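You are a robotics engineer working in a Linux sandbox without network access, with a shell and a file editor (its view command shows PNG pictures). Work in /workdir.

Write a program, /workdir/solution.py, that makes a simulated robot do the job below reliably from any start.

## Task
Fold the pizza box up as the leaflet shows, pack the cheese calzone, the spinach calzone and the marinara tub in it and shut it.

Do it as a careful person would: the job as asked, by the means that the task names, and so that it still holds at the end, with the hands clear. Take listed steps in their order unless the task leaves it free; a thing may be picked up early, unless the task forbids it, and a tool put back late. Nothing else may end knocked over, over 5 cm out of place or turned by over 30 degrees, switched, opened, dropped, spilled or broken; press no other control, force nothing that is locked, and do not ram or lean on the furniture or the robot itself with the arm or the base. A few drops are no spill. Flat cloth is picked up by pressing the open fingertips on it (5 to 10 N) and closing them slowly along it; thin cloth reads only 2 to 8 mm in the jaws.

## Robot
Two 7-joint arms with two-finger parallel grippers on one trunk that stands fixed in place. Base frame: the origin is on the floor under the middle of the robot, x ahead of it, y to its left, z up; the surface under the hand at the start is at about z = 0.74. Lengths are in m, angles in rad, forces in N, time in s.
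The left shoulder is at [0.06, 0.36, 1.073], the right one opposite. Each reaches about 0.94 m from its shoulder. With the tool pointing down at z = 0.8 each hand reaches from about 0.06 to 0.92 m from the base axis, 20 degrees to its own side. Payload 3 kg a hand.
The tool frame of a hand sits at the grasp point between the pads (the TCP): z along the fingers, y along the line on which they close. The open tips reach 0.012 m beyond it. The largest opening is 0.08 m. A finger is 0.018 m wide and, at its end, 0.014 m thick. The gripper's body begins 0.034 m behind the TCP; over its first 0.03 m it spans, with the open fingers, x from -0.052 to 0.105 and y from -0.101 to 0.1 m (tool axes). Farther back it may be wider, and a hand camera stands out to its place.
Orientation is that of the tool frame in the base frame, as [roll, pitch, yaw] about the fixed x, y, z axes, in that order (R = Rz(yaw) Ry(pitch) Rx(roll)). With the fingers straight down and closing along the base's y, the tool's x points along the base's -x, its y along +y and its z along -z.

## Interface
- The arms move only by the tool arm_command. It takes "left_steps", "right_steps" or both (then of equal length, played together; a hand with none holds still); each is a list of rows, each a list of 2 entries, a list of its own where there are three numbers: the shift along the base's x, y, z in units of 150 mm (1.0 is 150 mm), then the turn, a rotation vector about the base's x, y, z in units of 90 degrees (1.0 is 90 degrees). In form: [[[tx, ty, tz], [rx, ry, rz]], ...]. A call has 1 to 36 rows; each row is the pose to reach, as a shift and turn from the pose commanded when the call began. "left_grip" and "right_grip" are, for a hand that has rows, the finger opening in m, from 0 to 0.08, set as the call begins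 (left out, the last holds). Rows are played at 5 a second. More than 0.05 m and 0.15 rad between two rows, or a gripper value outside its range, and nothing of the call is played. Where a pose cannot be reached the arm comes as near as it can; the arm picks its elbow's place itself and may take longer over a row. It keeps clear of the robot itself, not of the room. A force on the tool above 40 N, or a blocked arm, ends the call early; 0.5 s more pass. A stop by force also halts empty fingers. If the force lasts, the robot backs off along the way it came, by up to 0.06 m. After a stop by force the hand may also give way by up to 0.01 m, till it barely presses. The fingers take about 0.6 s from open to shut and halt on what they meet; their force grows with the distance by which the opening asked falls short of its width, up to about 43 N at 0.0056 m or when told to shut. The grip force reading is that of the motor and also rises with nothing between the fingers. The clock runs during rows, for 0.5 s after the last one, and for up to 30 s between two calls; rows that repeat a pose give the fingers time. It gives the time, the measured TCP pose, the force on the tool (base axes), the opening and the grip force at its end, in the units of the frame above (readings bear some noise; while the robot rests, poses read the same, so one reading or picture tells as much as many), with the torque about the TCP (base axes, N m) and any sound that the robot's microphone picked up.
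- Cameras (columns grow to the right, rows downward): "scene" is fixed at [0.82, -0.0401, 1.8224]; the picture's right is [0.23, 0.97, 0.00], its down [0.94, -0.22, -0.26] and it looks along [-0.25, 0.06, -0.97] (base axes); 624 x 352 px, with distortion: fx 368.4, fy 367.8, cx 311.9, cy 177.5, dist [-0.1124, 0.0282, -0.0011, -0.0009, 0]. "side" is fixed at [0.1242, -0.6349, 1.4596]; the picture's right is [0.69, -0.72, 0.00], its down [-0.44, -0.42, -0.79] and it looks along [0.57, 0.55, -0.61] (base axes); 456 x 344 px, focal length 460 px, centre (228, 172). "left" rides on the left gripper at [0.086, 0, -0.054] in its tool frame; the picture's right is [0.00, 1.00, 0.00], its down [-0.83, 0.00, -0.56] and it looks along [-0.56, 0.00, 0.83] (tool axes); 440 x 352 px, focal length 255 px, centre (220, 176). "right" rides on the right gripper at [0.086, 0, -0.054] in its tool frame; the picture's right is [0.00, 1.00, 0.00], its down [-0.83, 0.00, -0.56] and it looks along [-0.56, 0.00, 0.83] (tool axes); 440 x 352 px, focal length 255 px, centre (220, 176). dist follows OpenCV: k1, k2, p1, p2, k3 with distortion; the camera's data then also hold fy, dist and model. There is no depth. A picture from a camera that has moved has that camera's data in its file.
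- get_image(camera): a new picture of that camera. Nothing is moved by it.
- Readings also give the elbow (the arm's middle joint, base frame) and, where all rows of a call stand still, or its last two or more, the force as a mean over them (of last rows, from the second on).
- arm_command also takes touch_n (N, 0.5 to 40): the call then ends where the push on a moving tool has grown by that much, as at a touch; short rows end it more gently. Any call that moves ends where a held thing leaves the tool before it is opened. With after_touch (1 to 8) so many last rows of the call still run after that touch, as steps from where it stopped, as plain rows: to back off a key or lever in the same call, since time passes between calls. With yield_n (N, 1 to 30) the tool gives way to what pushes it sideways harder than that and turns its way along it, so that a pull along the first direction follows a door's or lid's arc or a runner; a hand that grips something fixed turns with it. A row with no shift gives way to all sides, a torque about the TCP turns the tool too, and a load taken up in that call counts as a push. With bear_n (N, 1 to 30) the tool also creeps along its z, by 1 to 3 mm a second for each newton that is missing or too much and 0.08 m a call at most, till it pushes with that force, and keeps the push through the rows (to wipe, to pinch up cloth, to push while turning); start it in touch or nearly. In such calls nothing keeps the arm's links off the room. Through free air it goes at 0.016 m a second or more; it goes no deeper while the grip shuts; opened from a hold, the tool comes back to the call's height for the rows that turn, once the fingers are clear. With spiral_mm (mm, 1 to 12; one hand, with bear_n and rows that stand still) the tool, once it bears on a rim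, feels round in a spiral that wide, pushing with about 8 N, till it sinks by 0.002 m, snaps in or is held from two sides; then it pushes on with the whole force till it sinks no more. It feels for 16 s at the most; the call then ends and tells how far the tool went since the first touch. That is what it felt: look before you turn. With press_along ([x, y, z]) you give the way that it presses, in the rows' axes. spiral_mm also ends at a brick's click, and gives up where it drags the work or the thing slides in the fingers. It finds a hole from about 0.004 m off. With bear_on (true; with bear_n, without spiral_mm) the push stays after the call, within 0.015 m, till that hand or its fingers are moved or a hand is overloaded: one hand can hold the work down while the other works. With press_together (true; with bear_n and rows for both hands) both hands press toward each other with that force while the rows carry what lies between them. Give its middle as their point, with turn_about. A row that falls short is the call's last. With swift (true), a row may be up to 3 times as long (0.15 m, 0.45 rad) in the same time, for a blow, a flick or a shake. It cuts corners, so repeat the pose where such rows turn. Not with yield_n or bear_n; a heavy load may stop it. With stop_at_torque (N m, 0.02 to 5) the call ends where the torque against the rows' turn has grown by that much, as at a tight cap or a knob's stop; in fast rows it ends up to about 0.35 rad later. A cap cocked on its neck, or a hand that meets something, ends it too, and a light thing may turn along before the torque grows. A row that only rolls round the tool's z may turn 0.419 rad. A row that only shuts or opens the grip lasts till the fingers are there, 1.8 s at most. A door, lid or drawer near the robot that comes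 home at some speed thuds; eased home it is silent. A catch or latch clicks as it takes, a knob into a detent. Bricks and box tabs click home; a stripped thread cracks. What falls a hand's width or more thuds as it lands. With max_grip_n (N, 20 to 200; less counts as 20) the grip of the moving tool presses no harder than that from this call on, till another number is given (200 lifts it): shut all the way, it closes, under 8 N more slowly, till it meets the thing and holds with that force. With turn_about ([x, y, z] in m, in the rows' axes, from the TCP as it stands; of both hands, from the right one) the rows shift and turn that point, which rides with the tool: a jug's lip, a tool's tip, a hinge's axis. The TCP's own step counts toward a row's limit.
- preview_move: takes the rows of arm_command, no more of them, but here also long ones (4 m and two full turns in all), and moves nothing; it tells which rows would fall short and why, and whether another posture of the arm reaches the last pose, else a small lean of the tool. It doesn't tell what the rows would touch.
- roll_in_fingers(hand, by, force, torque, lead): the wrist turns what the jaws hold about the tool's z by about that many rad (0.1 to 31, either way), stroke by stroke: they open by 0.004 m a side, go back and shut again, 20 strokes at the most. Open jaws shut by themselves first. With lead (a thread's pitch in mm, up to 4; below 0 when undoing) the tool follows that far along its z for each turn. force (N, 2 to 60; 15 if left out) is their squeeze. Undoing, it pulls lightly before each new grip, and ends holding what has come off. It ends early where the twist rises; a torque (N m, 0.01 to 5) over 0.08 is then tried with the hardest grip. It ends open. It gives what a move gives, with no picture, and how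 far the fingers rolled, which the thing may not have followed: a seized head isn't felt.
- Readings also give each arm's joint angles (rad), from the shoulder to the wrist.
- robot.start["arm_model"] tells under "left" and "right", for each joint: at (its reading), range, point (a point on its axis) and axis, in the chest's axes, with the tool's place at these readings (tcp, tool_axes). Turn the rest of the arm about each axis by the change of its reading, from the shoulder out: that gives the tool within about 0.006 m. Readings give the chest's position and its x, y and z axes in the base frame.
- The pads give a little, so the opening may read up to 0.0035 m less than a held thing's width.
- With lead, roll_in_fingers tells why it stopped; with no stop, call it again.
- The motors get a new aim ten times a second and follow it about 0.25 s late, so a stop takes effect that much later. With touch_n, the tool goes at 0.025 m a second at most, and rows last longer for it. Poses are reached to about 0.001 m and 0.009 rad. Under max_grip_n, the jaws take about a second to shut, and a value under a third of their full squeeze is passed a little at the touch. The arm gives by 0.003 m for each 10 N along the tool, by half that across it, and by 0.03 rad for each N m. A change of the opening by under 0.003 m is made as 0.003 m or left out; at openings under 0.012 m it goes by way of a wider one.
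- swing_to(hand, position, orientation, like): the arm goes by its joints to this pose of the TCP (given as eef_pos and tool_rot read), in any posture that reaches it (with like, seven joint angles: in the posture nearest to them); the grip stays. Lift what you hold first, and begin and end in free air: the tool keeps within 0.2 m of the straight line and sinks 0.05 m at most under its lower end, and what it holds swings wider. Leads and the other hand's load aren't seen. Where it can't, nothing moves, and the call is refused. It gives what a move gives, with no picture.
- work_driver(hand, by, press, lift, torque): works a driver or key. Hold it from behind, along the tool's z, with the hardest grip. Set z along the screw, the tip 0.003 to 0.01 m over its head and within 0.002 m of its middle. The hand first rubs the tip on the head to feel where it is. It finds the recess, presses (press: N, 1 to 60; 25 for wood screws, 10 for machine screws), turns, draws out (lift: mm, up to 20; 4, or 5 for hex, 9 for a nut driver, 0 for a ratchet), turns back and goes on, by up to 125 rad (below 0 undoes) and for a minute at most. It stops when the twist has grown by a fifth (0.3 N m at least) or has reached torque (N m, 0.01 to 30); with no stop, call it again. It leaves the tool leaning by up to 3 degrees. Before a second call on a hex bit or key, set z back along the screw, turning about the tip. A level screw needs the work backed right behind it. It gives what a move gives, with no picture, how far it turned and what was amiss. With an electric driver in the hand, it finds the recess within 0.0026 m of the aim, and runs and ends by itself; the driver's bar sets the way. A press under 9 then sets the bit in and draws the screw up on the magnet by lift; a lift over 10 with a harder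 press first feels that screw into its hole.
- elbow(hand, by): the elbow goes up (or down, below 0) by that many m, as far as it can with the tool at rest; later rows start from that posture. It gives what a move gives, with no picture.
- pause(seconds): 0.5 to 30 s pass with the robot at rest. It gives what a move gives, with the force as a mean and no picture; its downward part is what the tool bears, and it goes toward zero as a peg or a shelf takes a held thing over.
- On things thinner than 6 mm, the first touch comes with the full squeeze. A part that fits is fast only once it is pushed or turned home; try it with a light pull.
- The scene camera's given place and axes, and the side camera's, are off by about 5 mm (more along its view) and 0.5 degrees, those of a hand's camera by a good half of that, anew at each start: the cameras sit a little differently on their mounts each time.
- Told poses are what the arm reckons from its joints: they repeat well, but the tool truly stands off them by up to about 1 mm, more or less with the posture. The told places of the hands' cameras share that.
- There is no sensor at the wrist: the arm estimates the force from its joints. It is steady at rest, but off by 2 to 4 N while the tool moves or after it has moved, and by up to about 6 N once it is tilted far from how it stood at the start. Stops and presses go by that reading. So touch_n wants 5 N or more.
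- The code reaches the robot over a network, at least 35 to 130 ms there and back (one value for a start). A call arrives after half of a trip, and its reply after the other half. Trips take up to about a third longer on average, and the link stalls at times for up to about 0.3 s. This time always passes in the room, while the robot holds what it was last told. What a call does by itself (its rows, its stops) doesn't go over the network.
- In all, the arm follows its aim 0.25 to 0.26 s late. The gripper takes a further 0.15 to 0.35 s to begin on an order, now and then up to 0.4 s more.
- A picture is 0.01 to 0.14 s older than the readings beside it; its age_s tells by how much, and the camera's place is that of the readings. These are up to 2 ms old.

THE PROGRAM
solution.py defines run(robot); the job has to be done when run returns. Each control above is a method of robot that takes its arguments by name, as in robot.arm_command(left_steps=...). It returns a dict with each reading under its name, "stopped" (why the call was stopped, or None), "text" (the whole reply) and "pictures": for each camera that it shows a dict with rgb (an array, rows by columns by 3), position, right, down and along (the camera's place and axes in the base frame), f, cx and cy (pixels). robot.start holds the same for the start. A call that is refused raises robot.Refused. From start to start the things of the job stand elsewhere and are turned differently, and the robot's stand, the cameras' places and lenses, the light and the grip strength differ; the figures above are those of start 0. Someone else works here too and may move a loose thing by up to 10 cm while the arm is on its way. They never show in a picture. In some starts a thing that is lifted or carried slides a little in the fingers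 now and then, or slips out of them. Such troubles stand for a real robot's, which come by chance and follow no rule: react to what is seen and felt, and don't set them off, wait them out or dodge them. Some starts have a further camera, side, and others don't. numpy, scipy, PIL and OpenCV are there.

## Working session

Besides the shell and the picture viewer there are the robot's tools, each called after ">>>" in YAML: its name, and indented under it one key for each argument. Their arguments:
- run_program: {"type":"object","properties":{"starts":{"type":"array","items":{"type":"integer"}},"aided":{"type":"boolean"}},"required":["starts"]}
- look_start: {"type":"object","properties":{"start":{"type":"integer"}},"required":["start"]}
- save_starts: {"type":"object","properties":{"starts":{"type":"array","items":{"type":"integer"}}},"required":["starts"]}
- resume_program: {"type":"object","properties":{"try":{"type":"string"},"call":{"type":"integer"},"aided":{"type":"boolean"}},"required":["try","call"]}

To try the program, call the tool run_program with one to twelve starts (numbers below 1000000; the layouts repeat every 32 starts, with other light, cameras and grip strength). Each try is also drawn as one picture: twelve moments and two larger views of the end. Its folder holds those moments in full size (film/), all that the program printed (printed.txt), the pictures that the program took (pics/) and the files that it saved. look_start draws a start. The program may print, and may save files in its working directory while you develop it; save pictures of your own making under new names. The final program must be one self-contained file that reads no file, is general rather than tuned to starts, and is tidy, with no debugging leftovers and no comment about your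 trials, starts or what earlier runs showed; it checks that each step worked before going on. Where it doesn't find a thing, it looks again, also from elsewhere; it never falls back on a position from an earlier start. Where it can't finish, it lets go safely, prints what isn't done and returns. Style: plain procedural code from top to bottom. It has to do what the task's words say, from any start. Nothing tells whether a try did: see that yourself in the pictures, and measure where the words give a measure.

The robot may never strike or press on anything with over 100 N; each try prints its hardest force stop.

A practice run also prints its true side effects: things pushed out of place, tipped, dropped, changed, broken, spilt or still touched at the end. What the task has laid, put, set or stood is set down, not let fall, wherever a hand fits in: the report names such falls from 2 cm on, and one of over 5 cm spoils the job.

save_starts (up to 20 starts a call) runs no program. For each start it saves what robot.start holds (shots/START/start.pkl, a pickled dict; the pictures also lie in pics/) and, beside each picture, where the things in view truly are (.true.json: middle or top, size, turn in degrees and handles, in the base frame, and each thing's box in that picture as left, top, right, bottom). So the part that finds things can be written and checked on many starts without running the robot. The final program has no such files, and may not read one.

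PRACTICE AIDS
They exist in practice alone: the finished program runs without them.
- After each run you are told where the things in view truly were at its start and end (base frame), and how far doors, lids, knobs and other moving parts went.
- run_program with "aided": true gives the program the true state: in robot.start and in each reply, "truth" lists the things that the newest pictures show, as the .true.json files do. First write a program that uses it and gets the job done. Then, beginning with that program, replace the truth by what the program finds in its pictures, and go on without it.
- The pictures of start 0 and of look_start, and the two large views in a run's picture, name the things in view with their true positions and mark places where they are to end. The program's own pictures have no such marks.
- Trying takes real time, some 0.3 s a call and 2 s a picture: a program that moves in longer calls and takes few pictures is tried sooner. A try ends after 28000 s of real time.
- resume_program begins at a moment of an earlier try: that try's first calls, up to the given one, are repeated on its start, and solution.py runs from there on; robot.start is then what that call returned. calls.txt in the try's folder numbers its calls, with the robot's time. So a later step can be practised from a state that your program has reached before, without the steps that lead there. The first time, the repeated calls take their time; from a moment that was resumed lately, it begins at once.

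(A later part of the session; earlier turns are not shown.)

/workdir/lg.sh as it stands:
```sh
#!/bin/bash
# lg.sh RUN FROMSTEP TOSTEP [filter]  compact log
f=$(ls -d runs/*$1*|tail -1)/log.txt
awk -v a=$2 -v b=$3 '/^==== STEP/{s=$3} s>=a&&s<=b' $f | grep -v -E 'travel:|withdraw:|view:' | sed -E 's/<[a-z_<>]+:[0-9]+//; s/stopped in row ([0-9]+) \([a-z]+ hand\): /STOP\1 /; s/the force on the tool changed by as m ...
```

>>> run_program:
  starts: [27,1]
  aided: true

```text
start 27: the program ran to its end; ended at 595 s after 286 calls; force stops 0; side effects: none; picture: runs/041_start27/film.png
truly, at the start (base frame, m): pizza box middle [0.569, -0.17, 0.741], turned -179.0 degrees; cheese calzone middle [0.502, 0.194, 0.753], turned 73.0 degrees; pizza box inside top [0.569, -0.172, 0.743], turned -179.0 degrees; spinach calzone middle [0.688, 0.154, 0.753], turned 103.0 degrees; marinara tub middle [0.771, 0.033, 0.754], turned 139.0 degrees; pizza box right side middle [0.451, -0.172, 0.741], turned to -0.0 degrees (shut 90.0, open 0.0); pizza box right back ear middle [0.452, -0.294, 0.741], turned to 0.0 degrees (shut 90.0, open 0.0); pizza box back wall middle [0.571, -0.293, 0.741], turned to -0.0 degrees (shut 90.0, open 0.0); pizza box right front ear middle [0.45, -0.049, 0.741], turned to -0.0 degrees (shut 90.0, open 0.0); pizza box front wall middle [0.568, -0.047, 0.741], turned to -0.0 degrees (shut 90.0, open 0.0); pizza box left side middle [0.687, -0.169, 0.741], turned to 0.0 degrees (shut 90.0, open 0.0); pizza box left back ear middle [0.689, -0.291, 0.741], turned to 0.0 degrees (shut 90.0, open 0.0); pizza box lid middle [0.572, -0.411, 0.741], turned to 0.0 degrees (shut 90.0, open 0.0); pizza box right lid wing middle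 [0.464, -0.416, 0.741], turned to 0.0 degrees (shut 90.0, open 0.0); pizza box wall top middle [0.567, -0.017, 0.741], turned to -0.0 degrees (shut 90.0, open 0.0); pizza box inner wall middle [0.567, 0.012, 0.741], turned to -0.0 degrees (shut 90.0, open 0.0)
truly, at the end (base frame, m): pizza box middle [0.503, -0.153, 0.741], turned 179.0 degrees; cheese calzone middle [0.516, 0.287, 0.753], turned 73.0 degrees; pizza box inside top [0.503, -0.155, 0.743], turned 179.0 degrees; spinach calzone middle [0.695, 0.285, 0.753], turned 103.0 degrees; marinara tub middle [0.8, 0.285, 0.754], turned 139.0 degrees; pizza box lid flap middle [0.497, -0.508, 0.742], turned to 0.0 degrees (shut 90.0, open 0.0); pizza box right lid wing middle [0.391, -0.396, 0.741], turned to -0.0 degrees (shut 90.0, open 0.0); pizza box lid middle [0.499, -0.394, 0.741], turned to 0.0 degrees (shut 90.0, open 0.0); pizza box left lid wing middle [0.607, -0.399, 0.742], turned to 1.0 degrees (shut 90.0, open 0.0); pizza box right back ear middle [0.395, -0.274, 0.764], turned to 0.1 degrees (shut 90.0, open 0.0)
truly, parts that move: pizza box right side turns from 90 (shut) to 0 (open) degrees: -0 at the start, -0 to 104 on the way, 56.4 at the end; pizza box right back ear turns from 90 (shut) to 0 (open) degrees: 0 at the start, 0 to 0.2 on the way, 0.1 at the end; pizza box back wall turns from 90 (shut) to 0 (open) degrees: -0 at the start, -0.5 to 0.1 on the way, -0 at the end; pizza box right front ear turns from 90 (shut) to 0 (open) degrees: -0 at the start, -0 to -0 on the way, -0 at the end; pizza box front wall turns from 90 (shut) to 0 (open) degrees: -0 at the start, -0 to 0.2 on the way, 0.1 at the end; pizza box left side turns from 90 (shut) to 0 (open) degrees: 0 at the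 start, 0 to 103.1 on the way, 53.6 at the end; pizza box left back ear turns from 90 (shut) to 0 (open) degrees: 0 at the start, -0.5 to 108 on the way, 54.7 at the end; pizza box lid turns from 90 (shut) to 0 (open) degrees: 0 at the start, 0 to 0.2 on the way, 0 at the end
Setback: it found no way there; nothing moved
Setback: it found no way there; nothing moved
Setback: it found no way there; nothing moved
Not done: fold in the right ears

start 1: the program ran to its end; ended at 587 s after 266 calls; force stops 0; side effects: none; picture: runs/041_start1/film.png
truly, at the start (base frame, m): pizza box middle [0.637, -0.225, 0.741], turned 142.0 degrees; cheese calzone middle [0.542, 0.053, 0.753], turned 115.0 degrees; pizza box inside top [0.636, -0.226, 0.743], turned 142.0 degrees; spinach calzone middle [0.697, 0.108, 0.753], turned -88.0 degrees; marinara tub middle [0.809, 0.182, 0.754], turned 179.0 degrees; pizza box back wall middle [0.561, -0.322, 0.741], turned to -0.0 degrees (shut 90.0, open 0.0); pizza box right side middle [0.543, -0.152, 0.741], turned to 0.0 degrees (shut 90.0, open 0.0); pizza box right back ear middle [0.468, -0.249, 0.741], turned to 0.0 degrees (shut 90.0, open 0.0); pizza box left side middle [0.73, -0.297, 0.741], turned to -0.0 degrees (shut 90.0, open 0.0); pizza box left back ear middle [0.655, -0.394, 0.741], turned to 0.0 degrees (shut 90.0, open 0.0); pizza box front wall middle [0.712, -0.127, 0.741], turned to -0.0 degrees (shut 90.0, open 0.0); pizza box lid middle [0.489, -0.415, 0.741], turned to -0.0 degrees (shut 90.0, open 0.0); pizza box right front ear middle [0.619, -0.056, 0.741], turned to -0.0 degrees (shut 90.0, open 0.0); pizza box wall top middle [0.731, -0.104, 0.741], turned to -0.0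 degrees (shut 90.0, open 0.0); pizza box left front ear middle [0.805, -0.2, 0.741], turned to -0.0 degrees (shut 90.0, open 0.0); pizza box right lid wing middle [0.401, -0.352, 0.741], turned to 0.0 degrees (shut 90.0, open 0.0)
truly, at the end (base frame, m): pizza box middle [0.506, -0.147, 0.741], turned -180.0 degrees; cheese calzone middle [0.546, 0.284, 0.753], turned 115.0 degrees; pizza box inside top [0.506, -0.149, 0.743], turned -180.0 degrees; spinach calzone middle [0.695, 0.284, 0.753], turned -89.0 degrees; marinara tub middle [0.809, 0.182, 0.754], turned 179.0 degrees; pizza box lid flap middle [0.508, -0.502, 0.742], turned to 0.0 degrees (shut 90.0, open 0.0); pizza box right lid wing middle [0.399, -0.392, 0.741], turned to -0.0 degrees (shut 90.0, open 0.0); pizza box lid middle [0.507, -0.388, 0.741], turned to 0.0 degrees (shut 90.0, open 0.0); pizza box left lid wing middle [0.615, -0.391, 0.742], turned to 1.1 degrees (shut 90.0, open 0.0); pizza box right back ear middle [0.4, -0.27, 0.763], turned to 0.2 degrees (shut 90.0, open 0.0)
truly, parts that move: pizza box back wall turns from 90 (shut) to 0 (open) degrees: -0 at the start, -0.5 to 0.2 on the way, -0 at the end; pizza box right side turns from 90 (shut) to 0 (open) degrees: 0 at the start, 0 to 103.1 on the way, 54.5 at the end; pizza box right back ear turns from 90 (shut) to 0 (open) degrees: 0 at the start, 0 to 0.2 on the way, 0.2 at the end; pizza box left side turns from 90 (shut) to 0 (open) degrees: -0 at the start, -0 to 102.8 on the way, 55.8 at the end; pizza box left back ear turns from 90 (shut) to 0 (open) degrees: 0 at the start, -0.2 to 108.1 on the way, 54.8 at the end; pizza box front wall turns from 90 (shut) to 0 (open) degrees: -0 at the start, -0 to 0.4 on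 the way, 0.3 at the end; pizza box lid turns from 90 (shut) to 0 (open) degrees: -0 at the start, -0.1 to 0.2 on the way, 0 at the end; pizza box right front ear turns from 90 (shut) to 0 (open) degrees: -0 at the start, -0 to -0 on the way, -0 at the end
Setback: it found no way there; nothing moved
Setback: it found no way there; nothing moved
Setback: it found no way there; nothing moved
Not done: fold in the right ears
```

```bash
cd /workdir; for r in start27 start1; do W=260 ./lg.sh $r 3 15 'FIT|STEP|PRINT|FOOD|passed|REFUSED|reach|heard' | sed 's/ share//; s/ at ([^)]*)//; s/ {} TRUE {}//; s/ TRUE {}//; s/ t=.*//'; done
```

```text
==== STEP 3 call 150
FIT [23, 24] 0.95 err (0.5 -0.2 -0.3)
FIT [25, 26] 0.77 err (-0.8 0.7 -0.3) {'left side': (54, 55.5)}
==== STEP 4 call 201
FIT [27, 28] 0.90 err (0.2 0.1 -0.1) {'left back ear': (58, 54.7), 'left front ear': (57, 55.4)} TRUE {'left side': 60.4}
==== STEP 5 call 241
PRINT Setback: it found no way there; nothing moved
FIT [29, 30] 0.92 err (0.1 0.2 0.1) {'right back ear': (1, 0.1), 'right front ear': (0, -0)}
PRINT Setback: it found no way there; nothing moved
FIT [31, 32] 0.93 err (0.5 0.6 0.1) {'right back ear': (1, 0.1), 'right front ear': (0, -0)}
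PRINT Setback: it found no way there; nothing moved
PRINT Not done: fold in the right ears
==== STEP 3 call 131
FIT [21, 22] 0.95 err (0 1.2 -0.1)
FIT [23, 24] 0.79 err (1.5 1.5 0.1) {'left side': (56, 55.2)} TRUE {'right side': 59}
==== STEP 4 call 181
FIT [25, 26] 0.93 err (1.9 1.7 0.3) {'left back ear': (57, 54.8), 'left front ear': (56, 54.9)} TRUE {'left side': 60.2}
==== STEP 5 call 221
PRINT Setback: it found no way there; nothing moved
FIT [27, 28] 0.93 err (0.2 1.8 0) {'right back ear': (1, 0.2), 'right front ear': (0, -0)}
PRINT Setback: it found no way there; nothing moved
FIT [29, 30] 0.94 err (0.1 1.8 0) {'right back ear': (1, 0.2), 'right front ear': (0, -0)}
PRINT Setback: it found no way there; nothing moved
PRINT Not done: fold in the right ears
```

```bash
cd /workdir && wc -l src/*.py && grep -n REFUSED runs/041_start27/log.txt runs/041_start1/log.txt
```

```text
  272 src/a_base.py
  228 src/b_vision.py
  137 src/c_table.py
   92 src/d_look.py
   86 src/dev.py
  231 src/e_food.py
  484 src/f_fold.py
  103 src/g_run.py
 1633 total
runs/041_start27/log.txt:190:[246] REFUSED swing_to ['travel:258', 'fold_ear:1183'] it found no way there; nothing moved
runs/041_start27/log.txt:206:[264] REFUSED swing_to ['travel:258', 'fold_ear:1183'] it found no way there; nothing moved
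runs/041_start27/log.txt:221:[281] REFUSED swing_to ['travel:258', 'fold_ear:1183'] it found no way there; nothing moved
runs/041_start1/log.txt:175:[226] REFUSED swing_to ['travel:258', 'fold_ear:1183'] it found no way there; nothing moved
runs/041_start1/log.txt:191:[244] REFUSED swing_to ['travel:258', 'fold_ear:1183'] it found no way there; nothing moved
runs/041_start1/log.txt:206:[261] REFUSED swing_to ['travel:258', 'fold_ear:1183'] it found no way there; nothing moved
```

```bash
cd /workdir && cat src/a_base.py
```

```text
"""Fold a pizza box from its flat blank, pack two calzones and a tub of sauce in it and shut it.

A pose is a pair (position, axes) in the base frame, in metres. Places on the box are given in
millimetres in the box's own frame: its origin lies under the middle of the box's floor, Y points
to the front wall and Z up. Angles are in degrees.
"""
import itertools

import cv2
import numpy as np
from scipy.spatial.transform import Rotation

HANDS = ('left', 'right')
OTHER = {'left': 'right', 'right': 'left'}
SIDE_OF = {'left': -1, 'right': 1}      # the side of the box (sign of X) on which each hand works
NAME_OF = {-1: 'right', 1: 'left'}      # those sides as seen from the front of the box
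TABLE_Z = 0.74
DOWN = np.diag([-1.0, 1.0, -1.0])       # fingers down, camera toward the robot
CAMERA_AT = np.array([0.086, 0.0, -0.054])
CAMERA_TILT = 34.0
SET_TIME = 35                           # seconds for which a fold is held so that its crease sets
TRIES = 3

state = {}                              # the robot, its last readings and all that has been found


class Setback(Exception):
    """A step did not go as it should."""


# ---------------------------------------------------------------- geometry

def vec(*values):
    return np.array(values, float)


def unit(v):
    return np.asarray(v, float) / np.linalg.norm(v)


def cos_sin(angle):
    return np.cos(np.radians(angle)), np.sin(np.radians(angle))


def turn(axis, angle):
    """Rotation matrix about an axis."""
    x, y, z = unit(axis)
    c, s = cos_sin(angle)
    cross = np.array([[0, -z, y], [z, 0, -x], [-y, x, 0]])
    return np.eye(3) + s * cross + (1 - c) * cross @ cross


def yawed(angle):
    return turn((0, 0, 1), angle)


def wrap(angle):
    return (angle + 180) % 360 - 180


def rotation_between(start, end):
    return Rotation.from_matrix(end @ start.T).as_rotvec()


def tool_axes(fingers, closing):
    """Tool axes with the fingers pointing one way and closing along another."""
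    z = unit(fingers)
    y = unit(closing - z * np.dot(closing, z))
    return np.column_stack([np.cross(y, z), y, z])


def leaning(lean, camera):
    """Fingers down and closing along X; the camera is toward Y (1) or -Y (-1), the hand leans that way."""
    c, s = cos_sin(lean)
    return tool_axes((0, -camera * s, -c), vec(camera, 0, 0))


def box_point(point):
    x, y, yaw = state['box']
    return vec(x, y, TABLE_Z) + yawed(yaw) @ np.asarray(point, float) / 1000


def on_box(point, axes):
    return box_point(point), yawed(state['box'][2]) @ axes


def turned_about(pose, point, axis, angle):
    """The pose turned about a line that is given in the box's frame."""
    centre, rotation = box_point(point), turn(yawed(state['box'][2]) @ axis, angle)
    return centre + rotation @ (pose[0] - centre), rotation @ pose[1]


def raised(pose, mm):
    return pose[0] + vec(0, 0, mm / 1000), pose[1]


def backed(pose, mm):
    return pose[0] - pose[1][:, 2] * mm / 1000, pose[1]


def sweep(start, end, step):
    """Values from just after start to end, no farther apart than step."""
    count = int(np.ceil(np.max(np.abs(np.subtract(end, start))) / step))
    return np.linspace(start, end, max(count, 1) + 1)[1:]


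# ---------------------------------------------------------------- arm kinematics

def arm_at(hand, joints):
    """Tool pose, and a point and the axis of each joint, for these joint angles."""
    start = state['robot'].start
    model = start['arm_model'][hand]
    place, axes = np.array(start['chest position']), np.array(start['chest axes']).T
    points, directions = [], []
    for angle, zero, point, axis in zip(joints, model['at'], np.array(model['point']), model['axis']):
        points.append(place + axes @ point)
        directions.append(axes @ unit(axis))
        axes = axes @ turn(axis, np.degrees(angle - zero))
        place = points[-1] - axes @ point
    tool = place + axes @ model['tcp'], axes @ np.array(model['tool_axes']).T
    return tool, np.array(points), np.array(directions)


def solve_arm(hand, pose, joints):
    """Joint angles for a pose, found from the given ones, and their least room to a limit (rad).

    The room is below zero where the pose is missed."""
    low, high = np.array(state['robot'].start['arm_model'][hand]['range']).T
    for _ in range(80):
        tool, points, directions = arm_at(hand, joints)
        miss = np.r_[pose[0] - tool[0], 0.3 * rotation_between(tool[1], pose[1])]
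        jacobian = np.vstack([np.cross(directions, tool[0] - points).T, 0.3 * directions.T])
        inverse = jacobian.T @ np.linalg.inv(jacobian @ jacobian.T + 1e-4 * np.eye(6))
        change = inverse @ miss
        change *= min(1, 0.3 / (np.abs(change).max() + 1e-9))
        off_middle = (2 * joints - low - high) / (high - low)
        change -= (np.eye(7) - inverse @ jacobian) @ (0.1 * off_middle ** 3)
        joints, before = np.clip(joints + change, low, high), joints
        if np.abs(joints - before).max() < 3e-3:
            break
    if np.linalg.norm(miss) > 0.002:
        return joints, -np.linalg.norm(miss)
    return joints, np.minimum(joints - low, high - joints).min()


def posture(hand, pose):
    """The elbow-up posture that reaches a pose best, as solve_arm gives it."""
    seeds = [vec(0.2, 0.1, 0.1, 2.0, 0.0, 1.1, roll) for roll in (-2.8, -0.8, 1.2)]
    return max((solve_arm(hand, pose, seed) for seed in seeds), key=lambda found: found[1])


def can_follow(hand, poses):
    """Whether the arm can pass through the poses with room to spare in every joint."""
    joints, room = posture(hand, poses[0])
    for pose in poses[1:]:
        if room < 0.12:
            break
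        joints, room = solve_arm(hand, pose, joints)
    return room >= 0.12


# ---------------------------------------------------------------- moving

def measured(hand):
    reply = state['reply']
    return np.array(reply[hand + '_eef_pos']), Rotation.from_euler('xyz', reply[hand + '_tool_rot']).as_matrix()


def aim(hand):
    return state['aim'][hand]


def opening(hand):
    return state['reply'][hand + '_opening'] * 1000


def rows_through(paths, step, twist):
    """Split the hands' paths into equally many poses, at most step (m) and twist (rad) apart."""
    rows = {hand: [] for hand in paths}
    last = {hand: aim(hand) for hand in paths}
    for index in range(max(len(path) for path in paths.values())):
        goal = {hand: path[min(index, len(path) - 1)] for hand, path in paths.items()}
        moves = {hand: (goal[hand][0] - last[hand][0], rotation_between(last[hand][1], goal[hand][1]))
                 for hand in paths}
        longest = max(max(np.linalg.norm(shift) / step, np.linalg.norm(spin) / twist) for shift, spin in moves.values())
        for hand, (shift, spin) in moves.items():
            for part in sweep(0, 1, 1 / max(longest, 1)):
                axes = Rotation.from_rotvec(part * spin).as_matrix() @ last[hand][1]
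                rows[hand].append((last[hand][0] + part * shift, axes))
        last = goal
    return rows


def play(paths, step=0.04, twist=0.14, may_stop=False, **options):
    """Take one hand or both through their poses. Returns whether the move was stopped on its way."""
    rows = rows_through(paths, step, twist)
    for first in range(0, len(next(iter(rows.values()))), 36):
        for hand in paths:
            place, axes = aim(hand)
            options[hand + '_steps'] = [
                [((row[0] - place) / 0.15).tolist(), (rotation_between(axes, row[1]) / (np.pi / 2)).tolist()]
                for row in rows[hand][first:first + 36]]
        reply = state['reply'] = state['robot'].arm_command(**options)
        state['clicks'] += sum(line.count('click') for line in reply['text'].splitlines() if line.startswith('heard'))
        short = [hand for hand in paths if hand + ' hand out of reach' in reply['text']]
        for hand in HANDS:
            if reply['stopped'] or hand in short:
                state['aim'][hand] = measured(hand)
            elif hand in paths:
                state['aim'][hand] = rows[hand][first:first + 36][-1]
        if reply['stopped']:
            if may_stop or 'touch_n' in options:
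                return True
            raise Setback(reply['stopped'])
        if short and not may_stop:
            raise Setback(f'the {short[0]} hand fell short')
    return False


def move(hand, *poses, width=None, **options):
    """Take one hand through poses; width is the opening (mm) to set on the way."""
    if width is not None:
        options[hand + '_grip'] = width / 1000
    return play({hand: list(poses)}, **options)


def grip(hand, width, rows=3, **options):
    move(hand, *[aim(hand)] * rows, width=width, may_stop=True, **options)


def pinch(hand, what, thickness=3):
    """Shut the fingers on card and make sure that it is between them."""
    grip(hand, 0, rows=4)
    still_pinched(hand, what, thickness)


def still_pinched(hand, what, thickness=3):
    if not 0.5 * thickness < opening(hand) < thickness + 3:
        raise Setback(f'the {what} is not in the fingers')


def lift_off(hand, mm):
    """Rise from a press, during which the arm has crept on from its aim, and take the aim anew."""
    move(hand, raised(aim(hand), mm), may_stop=True)
    state['aim'][hand] = measured(hand)


def wait(seconds):
    for start in np.arange(0, seconds, 30):
        state['reply'] = state['robot'].pause(seconds=float(min(30, seconds - start)))


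def travel(hand, pose):
    """Swing through free air to a pose, rising first if the hand is low."""
    low = (TABLE_Z + 0.18 - aim(hand)[0][2]) * 1000
    if low > 5:
        move(hand, raised(aim(hand), low), may_stop=True)
    reply = state['reply'] = state['robot'].swing_to(
        hand=hand, position=pose[0].tolist(), orientation=Rotation.from_matrix(pose[1]).as_euler('xyz').tolist(),
        like=posture(hand, pose)[0].tolist())
    for each in HANDS if reply['stopped'] else [hand]:
        state['aim'][each] = measured(each)
    if reply['stopped']:
        raise Setback(reply['stopped'])


def park(hand):
    """Put a hand out of the way, high and to its own side."""
    place = vec(0.42, 0.5, 1.05) if hand == 'left' else vec(0.42, -0.6, 1.05)
    if np.linalg.norm(aim(hand)[0] - place) > 0.02:
        travel(hand, (place, yawed(60 * SIDE_OF[hand]) @ DOWN))
```

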